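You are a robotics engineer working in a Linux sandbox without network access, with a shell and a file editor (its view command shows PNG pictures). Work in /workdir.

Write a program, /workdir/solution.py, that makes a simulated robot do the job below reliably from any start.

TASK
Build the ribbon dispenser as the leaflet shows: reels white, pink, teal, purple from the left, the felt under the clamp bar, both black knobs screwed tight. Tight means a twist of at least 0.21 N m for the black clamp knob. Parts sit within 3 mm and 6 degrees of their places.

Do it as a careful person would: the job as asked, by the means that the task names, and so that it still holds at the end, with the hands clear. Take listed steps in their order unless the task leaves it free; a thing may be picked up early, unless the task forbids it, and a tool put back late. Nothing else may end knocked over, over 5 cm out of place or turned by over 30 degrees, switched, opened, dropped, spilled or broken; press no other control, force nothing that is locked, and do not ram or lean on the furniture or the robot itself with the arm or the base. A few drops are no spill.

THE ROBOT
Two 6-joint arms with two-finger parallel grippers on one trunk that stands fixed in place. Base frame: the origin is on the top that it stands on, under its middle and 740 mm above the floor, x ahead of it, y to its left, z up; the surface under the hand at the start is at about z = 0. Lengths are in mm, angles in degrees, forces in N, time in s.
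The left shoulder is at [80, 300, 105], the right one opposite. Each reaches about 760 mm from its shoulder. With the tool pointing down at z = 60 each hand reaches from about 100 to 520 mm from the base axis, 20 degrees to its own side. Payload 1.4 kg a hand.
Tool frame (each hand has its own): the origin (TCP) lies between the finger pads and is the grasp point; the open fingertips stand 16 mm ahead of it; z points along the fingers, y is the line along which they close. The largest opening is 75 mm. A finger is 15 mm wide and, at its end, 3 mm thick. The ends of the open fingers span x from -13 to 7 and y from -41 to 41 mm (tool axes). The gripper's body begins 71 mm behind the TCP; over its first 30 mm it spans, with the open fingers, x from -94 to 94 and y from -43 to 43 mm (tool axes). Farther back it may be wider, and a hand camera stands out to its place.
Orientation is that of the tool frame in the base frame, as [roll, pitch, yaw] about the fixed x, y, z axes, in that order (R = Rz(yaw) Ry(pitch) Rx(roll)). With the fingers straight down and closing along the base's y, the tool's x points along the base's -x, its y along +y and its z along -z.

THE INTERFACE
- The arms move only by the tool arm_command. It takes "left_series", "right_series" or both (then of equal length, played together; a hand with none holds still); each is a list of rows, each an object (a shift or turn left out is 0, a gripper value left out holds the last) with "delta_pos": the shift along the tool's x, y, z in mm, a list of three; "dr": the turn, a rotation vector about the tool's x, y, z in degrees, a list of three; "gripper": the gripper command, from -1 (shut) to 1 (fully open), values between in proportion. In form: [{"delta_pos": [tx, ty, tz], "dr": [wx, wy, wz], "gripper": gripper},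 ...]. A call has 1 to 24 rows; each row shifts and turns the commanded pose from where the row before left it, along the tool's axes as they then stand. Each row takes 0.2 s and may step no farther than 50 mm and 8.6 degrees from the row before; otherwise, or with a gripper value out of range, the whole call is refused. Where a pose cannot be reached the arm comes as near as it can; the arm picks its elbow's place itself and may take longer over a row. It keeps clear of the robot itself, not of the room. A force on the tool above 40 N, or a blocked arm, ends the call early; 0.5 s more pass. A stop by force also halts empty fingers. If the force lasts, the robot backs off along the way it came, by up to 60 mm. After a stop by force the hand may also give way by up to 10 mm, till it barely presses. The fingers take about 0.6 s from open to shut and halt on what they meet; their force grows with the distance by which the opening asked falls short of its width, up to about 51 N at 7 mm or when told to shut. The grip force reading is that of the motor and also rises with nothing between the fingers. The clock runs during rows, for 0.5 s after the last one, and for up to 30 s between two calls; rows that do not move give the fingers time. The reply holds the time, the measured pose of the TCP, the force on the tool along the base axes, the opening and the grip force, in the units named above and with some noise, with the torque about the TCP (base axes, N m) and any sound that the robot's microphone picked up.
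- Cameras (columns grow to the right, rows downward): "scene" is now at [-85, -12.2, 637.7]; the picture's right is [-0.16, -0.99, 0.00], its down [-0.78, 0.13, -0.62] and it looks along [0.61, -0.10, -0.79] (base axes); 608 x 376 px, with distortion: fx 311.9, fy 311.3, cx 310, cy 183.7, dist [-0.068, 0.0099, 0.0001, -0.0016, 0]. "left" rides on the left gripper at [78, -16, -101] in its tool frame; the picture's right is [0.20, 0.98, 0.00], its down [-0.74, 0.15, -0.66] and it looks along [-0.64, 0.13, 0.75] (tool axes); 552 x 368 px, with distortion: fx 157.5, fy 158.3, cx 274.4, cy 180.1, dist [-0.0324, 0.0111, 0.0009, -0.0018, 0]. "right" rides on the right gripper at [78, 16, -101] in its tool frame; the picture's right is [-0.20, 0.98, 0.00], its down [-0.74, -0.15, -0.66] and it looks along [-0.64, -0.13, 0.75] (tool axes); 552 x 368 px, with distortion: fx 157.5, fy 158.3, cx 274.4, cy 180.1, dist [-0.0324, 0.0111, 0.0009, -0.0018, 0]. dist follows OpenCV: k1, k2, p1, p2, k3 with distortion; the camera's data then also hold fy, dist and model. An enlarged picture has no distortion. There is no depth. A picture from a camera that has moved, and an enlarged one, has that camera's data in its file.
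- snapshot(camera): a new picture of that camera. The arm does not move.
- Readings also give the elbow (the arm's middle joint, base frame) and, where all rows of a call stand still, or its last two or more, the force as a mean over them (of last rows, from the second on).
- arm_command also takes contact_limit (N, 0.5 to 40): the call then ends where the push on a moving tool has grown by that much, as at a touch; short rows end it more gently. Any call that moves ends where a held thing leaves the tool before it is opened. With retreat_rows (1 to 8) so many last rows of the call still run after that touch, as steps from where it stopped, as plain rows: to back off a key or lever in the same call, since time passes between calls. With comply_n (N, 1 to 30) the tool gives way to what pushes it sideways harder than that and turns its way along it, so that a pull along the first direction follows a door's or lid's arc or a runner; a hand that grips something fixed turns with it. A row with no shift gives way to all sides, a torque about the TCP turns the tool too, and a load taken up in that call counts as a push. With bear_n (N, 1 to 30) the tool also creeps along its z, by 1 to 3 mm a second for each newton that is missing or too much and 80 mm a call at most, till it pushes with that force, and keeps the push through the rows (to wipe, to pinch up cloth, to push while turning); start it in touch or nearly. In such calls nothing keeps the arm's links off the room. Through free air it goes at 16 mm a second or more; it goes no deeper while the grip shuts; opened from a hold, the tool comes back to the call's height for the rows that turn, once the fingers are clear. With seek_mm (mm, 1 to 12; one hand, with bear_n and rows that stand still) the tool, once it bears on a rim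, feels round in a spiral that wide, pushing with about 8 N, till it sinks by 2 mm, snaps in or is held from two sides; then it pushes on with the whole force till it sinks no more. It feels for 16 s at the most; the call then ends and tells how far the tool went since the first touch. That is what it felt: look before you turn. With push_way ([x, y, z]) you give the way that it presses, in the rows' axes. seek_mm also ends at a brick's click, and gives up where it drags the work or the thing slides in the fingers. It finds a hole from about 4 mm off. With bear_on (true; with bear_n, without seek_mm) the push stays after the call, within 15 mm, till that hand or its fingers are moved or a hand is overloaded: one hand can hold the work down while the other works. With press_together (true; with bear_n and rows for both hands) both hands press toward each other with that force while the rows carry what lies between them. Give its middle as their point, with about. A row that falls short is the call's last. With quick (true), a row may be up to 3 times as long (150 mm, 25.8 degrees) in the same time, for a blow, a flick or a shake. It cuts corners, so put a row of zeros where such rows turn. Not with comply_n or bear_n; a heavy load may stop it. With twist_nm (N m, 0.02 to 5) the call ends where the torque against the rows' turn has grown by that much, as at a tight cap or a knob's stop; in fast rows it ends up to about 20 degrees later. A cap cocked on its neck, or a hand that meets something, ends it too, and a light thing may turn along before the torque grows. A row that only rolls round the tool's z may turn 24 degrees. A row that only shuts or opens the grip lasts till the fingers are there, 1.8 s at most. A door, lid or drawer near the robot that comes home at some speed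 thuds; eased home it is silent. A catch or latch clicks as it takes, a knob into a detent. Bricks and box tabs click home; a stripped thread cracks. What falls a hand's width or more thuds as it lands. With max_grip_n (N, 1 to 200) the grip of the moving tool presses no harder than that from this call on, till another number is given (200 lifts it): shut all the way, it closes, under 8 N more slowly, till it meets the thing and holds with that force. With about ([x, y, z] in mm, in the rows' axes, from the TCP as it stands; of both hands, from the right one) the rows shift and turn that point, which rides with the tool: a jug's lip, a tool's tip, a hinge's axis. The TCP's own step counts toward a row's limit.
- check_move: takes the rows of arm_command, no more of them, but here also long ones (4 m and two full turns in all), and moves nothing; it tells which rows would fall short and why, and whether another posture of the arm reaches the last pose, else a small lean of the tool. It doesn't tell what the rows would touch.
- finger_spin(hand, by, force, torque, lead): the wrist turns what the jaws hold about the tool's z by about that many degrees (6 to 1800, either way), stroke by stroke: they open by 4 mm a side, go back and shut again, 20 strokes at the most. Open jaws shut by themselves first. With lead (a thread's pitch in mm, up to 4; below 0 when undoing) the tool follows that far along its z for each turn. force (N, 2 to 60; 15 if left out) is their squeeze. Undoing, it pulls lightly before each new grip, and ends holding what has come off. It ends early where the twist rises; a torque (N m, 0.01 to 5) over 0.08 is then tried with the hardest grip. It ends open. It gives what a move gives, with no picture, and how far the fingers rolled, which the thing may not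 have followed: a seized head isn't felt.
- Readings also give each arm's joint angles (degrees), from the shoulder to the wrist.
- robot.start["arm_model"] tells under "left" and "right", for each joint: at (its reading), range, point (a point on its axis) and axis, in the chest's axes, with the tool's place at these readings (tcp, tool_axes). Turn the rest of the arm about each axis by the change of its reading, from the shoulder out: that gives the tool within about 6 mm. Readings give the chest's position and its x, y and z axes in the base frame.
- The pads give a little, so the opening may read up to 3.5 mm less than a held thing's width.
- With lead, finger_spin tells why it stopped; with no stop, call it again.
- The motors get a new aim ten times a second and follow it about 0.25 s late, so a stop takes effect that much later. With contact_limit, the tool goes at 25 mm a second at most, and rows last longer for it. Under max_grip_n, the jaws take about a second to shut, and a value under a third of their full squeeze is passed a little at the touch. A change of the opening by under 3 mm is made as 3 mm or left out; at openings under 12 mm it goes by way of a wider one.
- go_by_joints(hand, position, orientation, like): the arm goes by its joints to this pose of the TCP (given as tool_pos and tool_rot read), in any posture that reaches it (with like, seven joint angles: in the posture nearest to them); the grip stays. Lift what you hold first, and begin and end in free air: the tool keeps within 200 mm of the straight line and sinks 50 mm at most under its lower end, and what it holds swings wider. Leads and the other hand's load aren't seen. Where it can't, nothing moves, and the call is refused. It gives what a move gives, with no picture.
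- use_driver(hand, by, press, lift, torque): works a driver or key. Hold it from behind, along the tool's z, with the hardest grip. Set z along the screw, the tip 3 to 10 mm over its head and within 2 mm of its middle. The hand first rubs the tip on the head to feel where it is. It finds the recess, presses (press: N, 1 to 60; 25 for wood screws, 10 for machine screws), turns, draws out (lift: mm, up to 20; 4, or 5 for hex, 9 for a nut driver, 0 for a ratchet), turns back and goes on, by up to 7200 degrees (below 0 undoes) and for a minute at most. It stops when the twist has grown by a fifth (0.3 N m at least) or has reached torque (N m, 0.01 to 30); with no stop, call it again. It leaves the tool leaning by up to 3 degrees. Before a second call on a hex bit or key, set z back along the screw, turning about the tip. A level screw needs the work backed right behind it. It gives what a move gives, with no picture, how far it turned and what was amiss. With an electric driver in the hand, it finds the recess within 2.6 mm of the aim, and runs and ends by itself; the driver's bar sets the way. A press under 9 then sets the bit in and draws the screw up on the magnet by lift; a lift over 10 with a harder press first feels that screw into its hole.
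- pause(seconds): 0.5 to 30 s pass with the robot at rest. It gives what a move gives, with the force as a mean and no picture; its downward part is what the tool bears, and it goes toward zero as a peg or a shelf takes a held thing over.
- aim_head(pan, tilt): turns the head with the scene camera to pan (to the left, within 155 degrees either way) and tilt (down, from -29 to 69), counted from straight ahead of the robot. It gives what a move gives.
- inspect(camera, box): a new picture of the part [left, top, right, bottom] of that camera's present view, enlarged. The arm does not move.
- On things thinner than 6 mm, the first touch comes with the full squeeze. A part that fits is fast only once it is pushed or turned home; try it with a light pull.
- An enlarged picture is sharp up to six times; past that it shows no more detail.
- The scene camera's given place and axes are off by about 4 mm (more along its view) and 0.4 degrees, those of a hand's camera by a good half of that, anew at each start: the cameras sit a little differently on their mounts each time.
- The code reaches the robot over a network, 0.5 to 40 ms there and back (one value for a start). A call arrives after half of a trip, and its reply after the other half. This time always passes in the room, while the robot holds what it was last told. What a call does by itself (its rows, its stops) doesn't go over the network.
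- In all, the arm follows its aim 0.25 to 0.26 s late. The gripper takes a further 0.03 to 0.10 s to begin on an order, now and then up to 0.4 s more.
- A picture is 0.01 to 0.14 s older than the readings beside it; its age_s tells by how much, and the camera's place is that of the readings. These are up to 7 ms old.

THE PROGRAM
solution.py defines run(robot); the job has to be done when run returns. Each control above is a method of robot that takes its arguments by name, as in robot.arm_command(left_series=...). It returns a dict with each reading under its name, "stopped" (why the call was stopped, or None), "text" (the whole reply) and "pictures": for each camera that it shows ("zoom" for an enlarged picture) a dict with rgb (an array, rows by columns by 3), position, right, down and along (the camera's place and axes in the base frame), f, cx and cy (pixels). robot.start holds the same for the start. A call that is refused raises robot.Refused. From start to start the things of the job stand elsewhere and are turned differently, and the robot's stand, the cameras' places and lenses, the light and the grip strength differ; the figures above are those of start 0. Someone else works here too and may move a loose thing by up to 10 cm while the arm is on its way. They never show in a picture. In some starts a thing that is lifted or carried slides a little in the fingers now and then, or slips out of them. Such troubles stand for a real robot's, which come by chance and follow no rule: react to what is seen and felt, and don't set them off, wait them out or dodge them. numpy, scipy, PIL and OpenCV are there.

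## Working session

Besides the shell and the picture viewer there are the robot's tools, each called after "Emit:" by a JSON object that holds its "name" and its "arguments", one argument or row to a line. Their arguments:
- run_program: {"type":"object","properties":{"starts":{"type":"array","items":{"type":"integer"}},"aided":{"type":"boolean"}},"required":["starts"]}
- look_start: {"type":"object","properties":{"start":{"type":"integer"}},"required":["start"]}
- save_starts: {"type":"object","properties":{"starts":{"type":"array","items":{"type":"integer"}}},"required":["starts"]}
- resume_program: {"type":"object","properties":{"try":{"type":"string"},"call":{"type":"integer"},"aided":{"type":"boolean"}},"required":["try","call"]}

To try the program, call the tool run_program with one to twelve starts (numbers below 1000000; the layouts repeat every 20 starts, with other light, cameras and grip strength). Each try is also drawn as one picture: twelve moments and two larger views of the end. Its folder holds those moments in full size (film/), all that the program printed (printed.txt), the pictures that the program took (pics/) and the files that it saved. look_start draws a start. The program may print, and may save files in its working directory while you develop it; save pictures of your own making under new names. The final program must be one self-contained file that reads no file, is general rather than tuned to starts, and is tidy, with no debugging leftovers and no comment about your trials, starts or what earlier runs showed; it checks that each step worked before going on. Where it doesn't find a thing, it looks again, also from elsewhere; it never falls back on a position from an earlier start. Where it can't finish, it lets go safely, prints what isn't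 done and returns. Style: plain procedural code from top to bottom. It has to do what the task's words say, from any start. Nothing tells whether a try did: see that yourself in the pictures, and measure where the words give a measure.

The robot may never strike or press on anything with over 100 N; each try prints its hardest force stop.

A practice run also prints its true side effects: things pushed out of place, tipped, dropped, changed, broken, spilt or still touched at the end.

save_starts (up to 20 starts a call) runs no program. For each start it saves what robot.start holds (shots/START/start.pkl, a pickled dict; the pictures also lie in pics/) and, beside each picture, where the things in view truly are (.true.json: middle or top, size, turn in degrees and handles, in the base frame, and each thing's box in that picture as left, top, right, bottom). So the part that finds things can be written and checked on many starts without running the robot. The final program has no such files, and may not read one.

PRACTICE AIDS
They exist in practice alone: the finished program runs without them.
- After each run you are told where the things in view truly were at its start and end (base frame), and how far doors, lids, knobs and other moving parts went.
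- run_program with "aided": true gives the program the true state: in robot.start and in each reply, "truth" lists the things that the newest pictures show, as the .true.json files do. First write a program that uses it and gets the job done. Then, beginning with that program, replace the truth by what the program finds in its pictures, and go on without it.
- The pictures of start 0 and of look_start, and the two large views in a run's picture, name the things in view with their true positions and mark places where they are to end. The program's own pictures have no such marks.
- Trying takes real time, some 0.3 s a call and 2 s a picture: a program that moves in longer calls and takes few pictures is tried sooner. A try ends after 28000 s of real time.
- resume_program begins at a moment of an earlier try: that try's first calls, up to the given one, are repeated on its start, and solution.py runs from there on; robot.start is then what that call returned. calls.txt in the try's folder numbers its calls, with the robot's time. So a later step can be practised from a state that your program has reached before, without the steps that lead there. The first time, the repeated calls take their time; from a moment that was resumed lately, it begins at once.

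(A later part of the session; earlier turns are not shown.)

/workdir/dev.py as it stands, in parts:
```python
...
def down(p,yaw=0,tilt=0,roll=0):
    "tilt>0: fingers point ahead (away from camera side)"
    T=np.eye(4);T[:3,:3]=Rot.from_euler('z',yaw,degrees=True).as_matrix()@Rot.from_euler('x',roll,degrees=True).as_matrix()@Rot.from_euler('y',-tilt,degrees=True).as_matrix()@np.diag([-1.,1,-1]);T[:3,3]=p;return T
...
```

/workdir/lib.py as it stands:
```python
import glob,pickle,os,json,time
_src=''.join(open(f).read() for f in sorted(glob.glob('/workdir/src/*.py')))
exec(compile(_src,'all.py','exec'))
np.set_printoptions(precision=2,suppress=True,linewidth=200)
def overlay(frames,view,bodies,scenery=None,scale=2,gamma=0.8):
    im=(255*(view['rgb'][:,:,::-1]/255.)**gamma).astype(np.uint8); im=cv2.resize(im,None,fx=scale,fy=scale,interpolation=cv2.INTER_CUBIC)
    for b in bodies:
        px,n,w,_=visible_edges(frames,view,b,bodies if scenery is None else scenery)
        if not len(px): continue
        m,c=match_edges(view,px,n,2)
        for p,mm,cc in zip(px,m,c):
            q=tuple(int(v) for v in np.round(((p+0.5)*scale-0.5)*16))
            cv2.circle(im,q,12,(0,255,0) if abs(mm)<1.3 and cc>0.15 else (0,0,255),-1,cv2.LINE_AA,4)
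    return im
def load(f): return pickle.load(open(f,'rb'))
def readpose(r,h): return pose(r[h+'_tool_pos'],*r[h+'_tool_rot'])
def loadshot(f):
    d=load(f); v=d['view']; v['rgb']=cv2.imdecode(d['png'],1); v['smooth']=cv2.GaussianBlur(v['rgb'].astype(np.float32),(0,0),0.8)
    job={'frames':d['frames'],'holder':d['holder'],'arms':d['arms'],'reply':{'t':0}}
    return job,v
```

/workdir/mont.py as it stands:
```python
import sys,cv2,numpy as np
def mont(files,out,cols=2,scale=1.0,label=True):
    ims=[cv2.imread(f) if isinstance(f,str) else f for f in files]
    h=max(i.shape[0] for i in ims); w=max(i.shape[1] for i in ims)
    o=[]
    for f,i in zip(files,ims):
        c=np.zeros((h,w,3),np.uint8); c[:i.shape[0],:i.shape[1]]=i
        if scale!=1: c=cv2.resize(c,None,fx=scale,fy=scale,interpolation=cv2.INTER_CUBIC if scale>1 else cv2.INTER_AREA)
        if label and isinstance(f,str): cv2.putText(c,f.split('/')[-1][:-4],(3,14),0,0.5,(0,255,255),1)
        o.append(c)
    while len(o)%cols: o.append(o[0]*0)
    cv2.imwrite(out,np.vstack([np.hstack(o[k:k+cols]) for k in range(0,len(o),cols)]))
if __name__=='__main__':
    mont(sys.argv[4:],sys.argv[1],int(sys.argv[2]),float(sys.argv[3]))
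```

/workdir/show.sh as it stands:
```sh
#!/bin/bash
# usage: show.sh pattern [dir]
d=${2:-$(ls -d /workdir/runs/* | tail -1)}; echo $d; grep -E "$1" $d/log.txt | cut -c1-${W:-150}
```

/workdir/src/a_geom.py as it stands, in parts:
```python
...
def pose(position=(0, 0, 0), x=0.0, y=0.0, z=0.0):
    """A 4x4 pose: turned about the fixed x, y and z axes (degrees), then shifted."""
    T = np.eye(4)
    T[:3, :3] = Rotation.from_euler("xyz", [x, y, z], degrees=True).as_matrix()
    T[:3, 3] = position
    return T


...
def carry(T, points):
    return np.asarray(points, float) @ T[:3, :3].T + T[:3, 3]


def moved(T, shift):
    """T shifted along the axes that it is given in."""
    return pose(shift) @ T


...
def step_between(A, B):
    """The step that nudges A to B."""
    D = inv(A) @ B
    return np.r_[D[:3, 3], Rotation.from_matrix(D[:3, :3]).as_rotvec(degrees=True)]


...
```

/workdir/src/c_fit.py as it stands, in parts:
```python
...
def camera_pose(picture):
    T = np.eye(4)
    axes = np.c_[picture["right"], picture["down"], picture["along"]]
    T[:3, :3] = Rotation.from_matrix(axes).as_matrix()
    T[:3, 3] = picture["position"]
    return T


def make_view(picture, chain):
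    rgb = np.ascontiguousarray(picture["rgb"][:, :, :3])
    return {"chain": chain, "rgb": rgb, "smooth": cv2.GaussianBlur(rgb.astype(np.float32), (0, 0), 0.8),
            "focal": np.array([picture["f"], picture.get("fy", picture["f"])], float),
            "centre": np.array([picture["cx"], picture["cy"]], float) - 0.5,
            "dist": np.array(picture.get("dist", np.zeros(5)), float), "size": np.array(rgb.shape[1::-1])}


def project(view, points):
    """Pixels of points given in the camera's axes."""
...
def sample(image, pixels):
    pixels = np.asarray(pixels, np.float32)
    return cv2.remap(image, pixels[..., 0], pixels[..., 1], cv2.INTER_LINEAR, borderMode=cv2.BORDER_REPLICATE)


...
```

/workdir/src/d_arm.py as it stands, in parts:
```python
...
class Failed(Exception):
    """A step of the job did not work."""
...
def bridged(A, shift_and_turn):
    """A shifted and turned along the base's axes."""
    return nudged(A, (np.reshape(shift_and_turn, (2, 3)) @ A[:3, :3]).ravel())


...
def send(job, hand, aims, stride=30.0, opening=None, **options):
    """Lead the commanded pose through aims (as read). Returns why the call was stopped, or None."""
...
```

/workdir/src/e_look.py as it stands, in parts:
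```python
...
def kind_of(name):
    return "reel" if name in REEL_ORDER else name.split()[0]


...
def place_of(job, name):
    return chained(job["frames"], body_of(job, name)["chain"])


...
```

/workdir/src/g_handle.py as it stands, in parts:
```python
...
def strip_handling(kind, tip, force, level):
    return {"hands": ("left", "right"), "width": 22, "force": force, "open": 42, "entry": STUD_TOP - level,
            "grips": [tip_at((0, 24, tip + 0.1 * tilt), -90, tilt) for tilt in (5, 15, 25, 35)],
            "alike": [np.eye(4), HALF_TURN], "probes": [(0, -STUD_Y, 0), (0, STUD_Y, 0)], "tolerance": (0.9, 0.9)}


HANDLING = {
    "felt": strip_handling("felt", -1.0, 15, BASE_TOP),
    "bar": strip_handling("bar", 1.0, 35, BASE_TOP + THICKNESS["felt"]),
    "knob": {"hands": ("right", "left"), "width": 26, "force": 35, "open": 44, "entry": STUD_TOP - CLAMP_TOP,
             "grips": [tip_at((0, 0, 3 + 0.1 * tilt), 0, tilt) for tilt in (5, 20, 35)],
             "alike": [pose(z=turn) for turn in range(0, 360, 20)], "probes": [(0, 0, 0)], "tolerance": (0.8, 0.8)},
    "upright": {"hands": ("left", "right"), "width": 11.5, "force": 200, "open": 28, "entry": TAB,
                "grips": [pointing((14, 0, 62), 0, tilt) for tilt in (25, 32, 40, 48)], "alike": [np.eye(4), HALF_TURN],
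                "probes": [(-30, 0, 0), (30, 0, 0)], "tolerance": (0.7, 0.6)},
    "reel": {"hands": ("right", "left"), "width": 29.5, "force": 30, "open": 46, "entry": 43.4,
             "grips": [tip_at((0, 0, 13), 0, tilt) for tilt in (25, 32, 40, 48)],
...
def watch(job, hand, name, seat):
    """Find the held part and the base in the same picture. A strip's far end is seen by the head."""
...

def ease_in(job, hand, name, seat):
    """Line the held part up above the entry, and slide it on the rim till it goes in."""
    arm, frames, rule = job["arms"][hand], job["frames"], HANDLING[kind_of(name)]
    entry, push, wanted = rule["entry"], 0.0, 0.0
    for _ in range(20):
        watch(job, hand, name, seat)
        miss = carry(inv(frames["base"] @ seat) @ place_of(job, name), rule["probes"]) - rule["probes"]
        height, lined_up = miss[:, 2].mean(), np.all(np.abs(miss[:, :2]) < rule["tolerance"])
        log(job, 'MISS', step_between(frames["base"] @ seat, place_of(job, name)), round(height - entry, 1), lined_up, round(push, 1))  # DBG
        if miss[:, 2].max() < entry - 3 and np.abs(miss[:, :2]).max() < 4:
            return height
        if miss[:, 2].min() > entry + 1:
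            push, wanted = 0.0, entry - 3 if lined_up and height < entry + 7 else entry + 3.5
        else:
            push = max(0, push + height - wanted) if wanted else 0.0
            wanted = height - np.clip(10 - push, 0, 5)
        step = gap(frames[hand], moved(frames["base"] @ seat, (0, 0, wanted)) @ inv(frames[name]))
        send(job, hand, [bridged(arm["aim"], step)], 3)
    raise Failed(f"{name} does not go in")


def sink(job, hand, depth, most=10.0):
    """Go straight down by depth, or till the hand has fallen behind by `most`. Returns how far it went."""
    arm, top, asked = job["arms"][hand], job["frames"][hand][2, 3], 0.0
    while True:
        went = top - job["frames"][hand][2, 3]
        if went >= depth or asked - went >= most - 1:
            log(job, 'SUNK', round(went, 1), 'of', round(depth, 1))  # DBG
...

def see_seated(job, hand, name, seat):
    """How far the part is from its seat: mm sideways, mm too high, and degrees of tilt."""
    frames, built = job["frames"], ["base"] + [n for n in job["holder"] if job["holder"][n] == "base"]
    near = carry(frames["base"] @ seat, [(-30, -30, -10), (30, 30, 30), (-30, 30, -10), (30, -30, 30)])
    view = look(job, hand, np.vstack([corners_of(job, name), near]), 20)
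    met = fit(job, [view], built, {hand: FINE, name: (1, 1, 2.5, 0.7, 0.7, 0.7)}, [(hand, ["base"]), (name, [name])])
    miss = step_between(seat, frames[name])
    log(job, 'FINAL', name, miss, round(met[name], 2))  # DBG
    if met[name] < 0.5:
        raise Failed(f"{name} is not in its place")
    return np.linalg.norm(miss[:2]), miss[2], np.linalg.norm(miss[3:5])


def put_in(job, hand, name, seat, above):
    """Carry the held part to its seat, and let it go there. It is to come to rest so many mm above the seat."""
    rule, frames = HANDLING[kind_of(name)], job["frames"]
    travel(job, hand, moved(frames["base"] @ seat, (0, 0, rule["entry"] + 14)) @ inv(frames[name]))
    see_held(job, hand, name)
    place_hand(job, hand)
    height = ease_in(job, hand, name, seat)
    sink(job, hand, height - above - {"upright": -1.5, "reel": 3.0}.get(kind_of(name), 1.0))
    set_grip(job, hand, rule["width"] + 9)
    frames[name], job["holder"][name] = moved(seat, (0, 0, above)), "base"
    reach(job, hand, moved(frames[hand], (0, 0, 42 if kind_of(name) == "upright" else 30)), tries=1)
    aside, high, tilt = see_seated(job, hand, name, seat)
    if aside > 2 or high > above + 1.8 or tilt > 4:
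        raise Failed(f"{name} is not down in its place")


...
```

```bash
cd /workdir; ./show.sh "PLAN|FAILED|FINAL (f|b|u|w|p|t)|STROKES|TIGHT|SUNK|HELD"
```

```text
/workdir/runs/019_start0
   5.5 PLAN felt -0.0 left tilt 5 pick [ 3.93 -3.93 89.94] seat 0
  19.2 HELD felt [-0.01 -0.33  0.5  -0.05 -0.52 -0.5 ]
  31.5 SUNK 20.2 of 19.3
  33.8 FINAL felt [-0.01 -0.38  0.    0.03 -0.11 -0.18] 0.86
  33.8 PLAN bar -0.0 left tilt 5 pick [ 3.93 -3.93 89.94] seat 0
  45.3 HELD bar [ 0.42 -2.06  2.34 -0.36 -1.03  0.14]
  59.1 SUNK 0.5 of 5.4
  61.8 FINAL bar [-0.66 -0.95  5.81 -0.13 -0.24 -0.06] 0.96
  61.8 FAILED bar is not down in its place
```

```bash
cd /workdir; d=runs/019_start0; grep -E "MISS|send|grip" $d/log.txt | tail -22 | cut -c1-150; n=$(ls $d/o | grep -c jpg); python3 mont.py /tmp/a.png 2 1.3 $(ls $d/o/*.jpg | tail -6 | head -3) $(ls $d/o/*.jpg | tail -2 | head -1)
```

```text
  31.5 send left 1 at [259.53 -34.59  39.27] lag [-2.07 -0.19 -1.31  0.01  0.11 -0.29] F [0.8, -1.2, 3.3] w 21.3  
  32.5 grip left 31 -> 31.5 0.7 F [1.3, -1.6, 1.1] 
  33.8 send left 4 at [260.5  -32.3   64.01] lag [-2.87 -2.89  3.99 -0.39 -0.2  -0.36] F [-4.4, 6.7, -2.6] w 31.2  
  37.8 send left 15 at [298.34 269.15  79.87] lag [-2.29  0.28 -1.46  0.16  0.33 -0.29] F [2.9, -1.0, 3.7] w 42.2  
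  40.2 send left 4 at [294.8  268.61  55.05] lag [-1.98  0.85 -1.02  0.4   0.13 -0.09] F [0.8, -0.4, 3.0] w 42.2  
  41.7 send left 3 at [294.5  269.69  33.23] lag [-1.37  0.43 -0.77  0.6   0.13 -0.06] F [-0.3, -0.9, 1.4] w 42.2  
  43.9 grip left 0 -> 21.7 30.0 F [-0.7, 0.0, 0.0] 
  45.3 send left 4 at [292.86 272.19  58.27] lag [ 0.73 -1.67  3.93  0.02 -0.68 -0.12] F [-0.4, 0.7, -3.1] w 21.7  
  49.1 send left 15 at [260.67 -31.24  81.3 ] lag [-0.93 -1.44 -1.99  0.23 -0.38  0.12] F [0.3, -0.6, 0.0] w 21.7  
  49.1 MISS [ 2.97  5.43 32.93  1.26  0.1   0.31] 11.9 False 0.0
  51.7 send left 4 at [262.08 -32.92  65.83] lag [-3.18 -0.93  0.47 -0.34 -0.17 -0.11] F [2.7, -2.3, -0.3] w 21.7  
  51.7 MISS [ 3.49  0.07 21.48  0.46 -0.32  0.24] 0.5 False 0.0
  53.5 send left 3 at [262.02 -33.17  64.69] lag [-5.37 -0.38 -3.85  0.2   0.55 -0.18] F [6.7, -9.1, 3.8] w 21.7  
  53.5 MISS [ 2.53 -0.27 20.68  0.08 -0.79 -0.06] -0.3 False 0
  55.0 send left 2 at [260.04 -32.    60.22] lag [-5.63 -0.89 -4.48 -0.08  0.84  0.03] F [0.9, -1.2, 2.1] w 21.7  
  55.0 MISS [ 0.27  0.52 15.99  1.57 -0.5  -0.36] -5.0 False 4.2
  56.6 send left 2 at [259.3  -33.23  50.52] lag [-5.24  0.1  -0.23 -0.45  1.05 -0.2 ] F [3.5, -5.5, 0.7] w 21.7  
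  56.6 MISS [-0.55 -1.01  6.43 -0.   -0.19  0.04] -14.6 False 4.5
  58.1 send left 2 at [259.47 -33.24  50.25] lag [-5.64 -0.1  -5.37 -0.35  1.15 -0.31] F [2.5, -4.4, 3.9] w 21.7  
  59.1 send left 2 at [259.36 -33.23  50.05] lag [ -5.54  -0.1  -10.04  -0.15   1.25  -0.33] F [3.4, -6.5, 6.9] w 21.7  
  60.5 grip left 31 -> 31.5 0.1 F [0.9, 0.0, 0.8] 
  61.8 send left 4 at [255.8  -33.41  66.  ] lag [-1.84 -0.2   4.06 -0.43  0.16 -0.09] F [-1.1, 4.6, -4.0] w 31.5  
```

View /tmp/a.png

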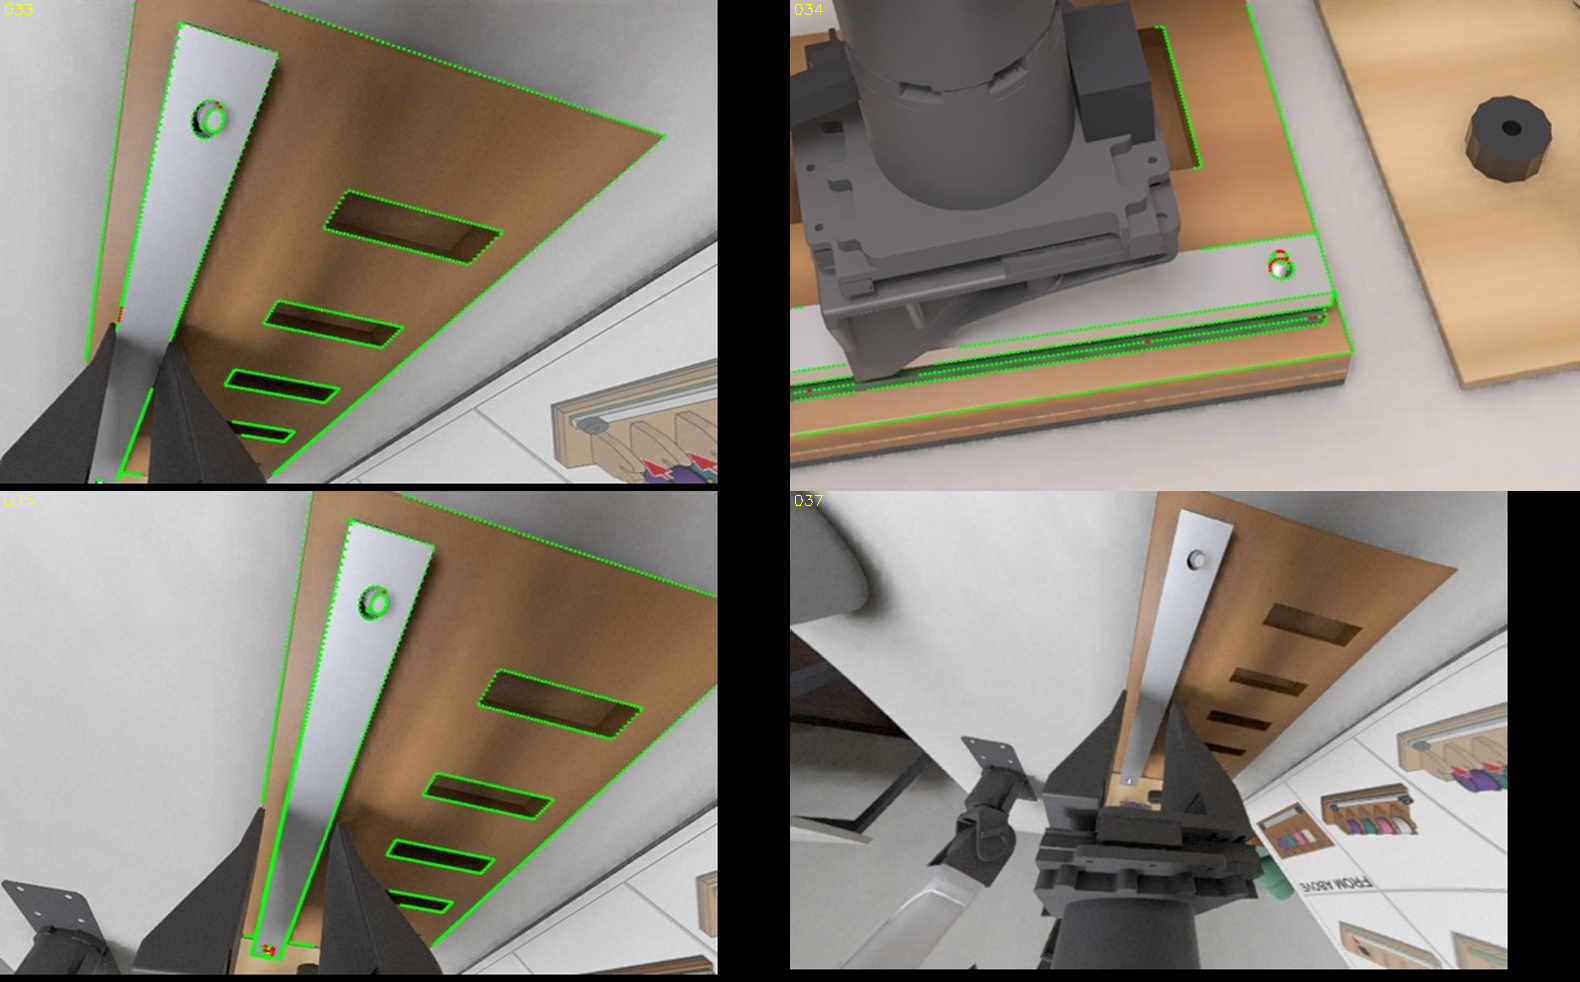

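```bash
cd /workdir; python3 - <<'E'
s=open('src/g_handle.py').read()
a=s.index('def ease_in'); b=s.index('def see_seated')
s=s[:a]+'''def ease_in(job, hand, name, seat):
    """Line the held part up above the entry and lower it, sliding it on whatever it rests on till it goes down."""
    arm, frames, rule = job["arms"][hand], job["frames"], HANDLING[kind_of(name)]
    entry, push, wanted, stuck = rule["entry"], 0.0, None, 0
    for _ in range(30):
        watch(job, hand, name, seat)
        miss = carry(inv(frames["base"] @ seat) @ place_of(job, name), rule["probes"]) - rule["probes"]
        height, aside = miss[:, 2].mean(), np.max(np.abs(miss[:, :2]) / rule["tolerance"])
        log(job, 'MISS', step_between(frames["base"] @ seat, place_of(job, name)), round(height - entry, 1), round(aside, 1), round(push, 1))  # DBG
        inside = miss[:, 2].max() < entry - 3 and aside < 5
        if inside and (height < rule["let go"] or stuck > 5):
            return
        wiggle = np.eye(4)
        if miss[:, 2].min() > entry + 1:
            push, wanted = 0.0, entry + (6 if height > entry + 9 else -3 if aside < 1 else 3.5)
        else:
            push = max(0, push + height - wanted) if wanted is not None else 0.0
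            wanted = max(height - np.clip(10 - push, 0, 8 if inside else 5), rule["let go"] - 3)
            stuck = stuck + 1 if push > 7 else 0
            if stuck > 2:
                wiggle = pose(0.5 * np.array([np.cos(2.4 * stuck), np.sin(2.4 * stuck), 0]))
        step = gap(frames[hand], moved(frames["base"] @ seat @ wiggle, (0, 0, wanted)) @ inv(frames[name]))
        send(job, hand, [bridged(arm["aim"], step)], 3)
    raise Failed(f"{name} does not go in")


'''+s[b:]
s=s.replace('''    height = ease_in(job, hand, name, seat)
    sink(job, hand, height - above - {"upright": -1.5, "reel": 3.0}.get(kind_of(name), 1.0))
''','''    ease_in(job, hand, name, seat)
''')
s=s.replace('''"entry": STUD_TOP - level,''','''"entry": STUD_TOP - level, "let go": 4,''')
s=s.replace('''"entry": STUD_TOP - CLAMP_TOP,''','''"entry": STUD_TOP - CLAMP_TOP, "let go": 7,''')
s=s.replace('''"entry": TAB,''','''"entry": TAB, "let go": 0.8,''').replace('''"entry": 43.4,''','''"entry": 43.4, "let go": 6,''')
open('src/g_handle.py','w').write(s)
E
```

```text
(no output)
```

Emit:
{"name": "run_program", "arguments": {
  "starts": [0],
  "aided": true
}}

```text
start 0: the program crashed; ended at 6 s after 5 calls; force stops 0; side effects: none; picture: runs/020_start0/film.png
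truly, at the start (base frame, mm): wooden upright middle [385.0, 336.0, 47.0], turned -90.0 degrees; wooden upright middle [385.0, 290.0, 47.0], turned -90.0 degrees; wooden upright middle [386.0, 244.0, 47.0], turned -90.0 degrees; wooden upright middle [386.0, 198.0, 47.0], turned -90.0 degrees; wooden upright middle [386.0, 152.0, 47.0], turned -90.0 degrees; white lace reel middle [383.0, -320.0, 34.0], turned 2.0 degrees; pink ribbon reel middle [287.0, -414.0, 34.0], turned 2.0 degrees; teal ribbon reel middle [387.0, -410.0, 34.0], turned 2.0 degrees; purple ribbon reel middle [283.0, -324.0, 34.0], turned 2.0 degrees; green felt strip middle [241.0, 244.0, 19.0], turned -90.0 degrees; silver clamp bar middle [296.0, 244.0, 20.0], turned -90.0 degrees; black clamp knob middle [314.0, -262.0, 15.0], turned -170.0 degrees; black clamp knob middle [408.0, -225.0, 15.0], turned -130.0 degrees; board of uprights middle [331.0, 244.0, 8.0], turned -90.0 degrees; board of reels middle [334.0, -342.0, 7.0], turned -88.0 degrees; small pink lace top middle [602.0, 277.0, 31.0], its own corners (two of the hem, then the upper outer ends) [[618.0, 350.0, 10.0], [666.0, 185.0, 2.0], [597.0, 252.0, 1.0], [583.0, 273.0, 1.0]], the middle of its top edge [662.0, 247.0, 2.0], 15% lying open
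truly, at the end (base frame, mm): wooden upright middle [385.0, 336.0, 47.0], turned -90.0 degrees; wooden upright middle [385.0, 290.0, 47.0], turned -90.0 degrees; wooden upright middle [386.0, 244.0, 47.0], turned -90.0 degrees; wooden upright middle [386.0, 198.0, 47.0], turned -90.0 degrees; wooden upright middle [386.0, 152.0, 47.0], turned -90.0 degrees; white lace reel middle [383.0, -320.0, 34.0], turned 2.0 degrees; pink ribbon reel middle [287.0, -414.0, 34.0], turned 2.0 degrees; teal ribbon reel middle [387.0, -410.0, 34.0], turned 2.0 degrees; purple ribbon reel middle [283.0, -324.0, 34.0], turned 2.0 degrees; green felt strip middle [241.0, 244.0, 19.0], turned -90.0 degrees; silver clamp bar middle [296.0, 244.0, 20.0], turned -90.0 degrees; black clamp knob middle [314.0, -262.0, 15.0], turned -170.0 degrees; black clamp knob middle [408.0, -225.0, 15.0], turned -130.0 degrees; board of reels middle [334.0, -342.0, 7.0], turned -88.0 degrees; board of uprights middle [331.0, 244.0, 8.0], turned -90.0 degrees; green shorts middle [596.0, -388.0, 37.0], its own corners (two of the hem, then the upper outer ends) [[558.0, -364.0, 1.0], [577.0, -450.0, 2.0], [627.0, -412.0, 2.0], [642.0, -363.0, 1.0]], the middle of its top edge [688.0, -382.0, 6.0], 24% lying open
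Traceback (most recent call last):
  File "solution.py", line 10, in run
    v=look(job,'scene',corners_of(job,'base'))
                       ~~~~~~~~~~^^^^^^^^^^^^
  File "all.py", line 633, in corners_of
  File "all.py", line 606, in place_of
  File "all.py", line 278, in chained
KeyError: 'base'
```

```bash
cd /workdir; ./show.sh "PLAN|FAILED|FINAL (f|b|u|w|p|t)|STROKES|TIGHT|SUNK|HELD"
```

```text
/workdir/runs/020_start0
```

```bash
cd /workdir; cat > t3.py <<'E'
from lib import *
from mont import mont
import collections
S=collections.defaultdict(list); ims=[]
for s in range(20):
    d=load(f'shots/{s}/start.pkl'); p=d['pictures']['scene']; v=make_view(p,[]); C=inv(camera_pose(p))
    T=json.load(open(f'shots/{s}/pics/000_scene.true.json')); T=T if isinstance(T,list) else T['things']
    col=lambda P: np.log(sample(v['smooth'],project(v,carry(C,np.array(P,float)))[None])[0]+8)
    f=[t for t in T if 'felt' in t['name']][0]['centre']
    tab=np.median(col([(f[0]+x,f[1]-300+y,0) for x in range(-60,-10,8) for y in range(-120,120,10)]),axis=0)
    S['table'].append(np.r_[tab[0]-tab[1],tab[2]-tab[1],tab.mean()])
    for t in T+[{'name':'base','centre':(f[0]+45,f[1]-300,24)}]:
        c=np.array(t['centre'],float); n=t['name']
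        if 'reel' in n and 'board' not in n: c+=(-14,0,18)
        elif 'knob' in n: c+=(0,0,3)
        elif n=='wooden upright': c+=(-31,0,20)
        elif 'board of up' in n: c+=(-62,0,0)
        elif not any(k in n for k in ('felt','bar','base')): continue
        x=np.median(col(c+np.array([(0,0,0),(0,4,0),(0,-4,0)])),axis=0)-tab; S[n].append(np.r_[x[0]-x[1],x[2]-x[1],x.mean()])
    ims.append(p['rgb'][:,:,2::-1])
for n,x in S.items(): print(f'{n:20s}',len(x),np.median(x,0),np.percentile(x,10,axis=0),np.percentile(x,90,axis=0))
mont(ims,'/tmp/a.png',4,0.8)
E
python3 t3.py
```

```text
table                20 [ 0.03 -0.01  5.16] [-0.03 -0.05  5.05] [0.07 0.05 5.29]
wooden upright       100 [ 0.32 -0.45 -0.67] [ 0.25 -0.5  -1.17] [ 0.36 -0.37 -0.44]
white lace reel      20 [0.   0.01 0.07] [-0.01 -0.   -0.17] [0.02 0.01 0.22]
pink ribbon reel     19 [ 0.01  0.03 -0.01] [-0.01  0.02 -0.6 ] [0.61 0.34 0.14]
teal ribbon reel     20 [-1.12  0.03 -1.25] [-1.23  0.01 -1.43] [-0.01  0.06  0.  ]
purple ribbon reel   19 [ 0.34  0.73 -0.57] [ 0.29  0.64 -0.68] [ 0.36  0.75 -0.4 ]
green felt strip     20 [-0.54 -0.45 -0.74] [-0.58 -0.47 -1.02] [-0.41 -0.41 -0.68]
silver clamp bar     20 [ 0.02  0.02 -0.25] [ 0.01 -0.04 -0.46] [ 0.05  0.03 -0.13]
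black clamp knob     40 [ 0.    0.05 -1.4 ] [-0.02 -0.05 -1.6 ] [ 0.07  0.08 -1.27]
board of uprights    19 [ 0.14 -0.28 -0.26] [ 0.08 -0.3  -0.54] [ 0.15 -0.27 -0.11]
base                 20 [ 0.33 -0.43 -0.41] [ 0.32 -0.46 -0.54] [ 0.34 -0.4  -0.33]
```

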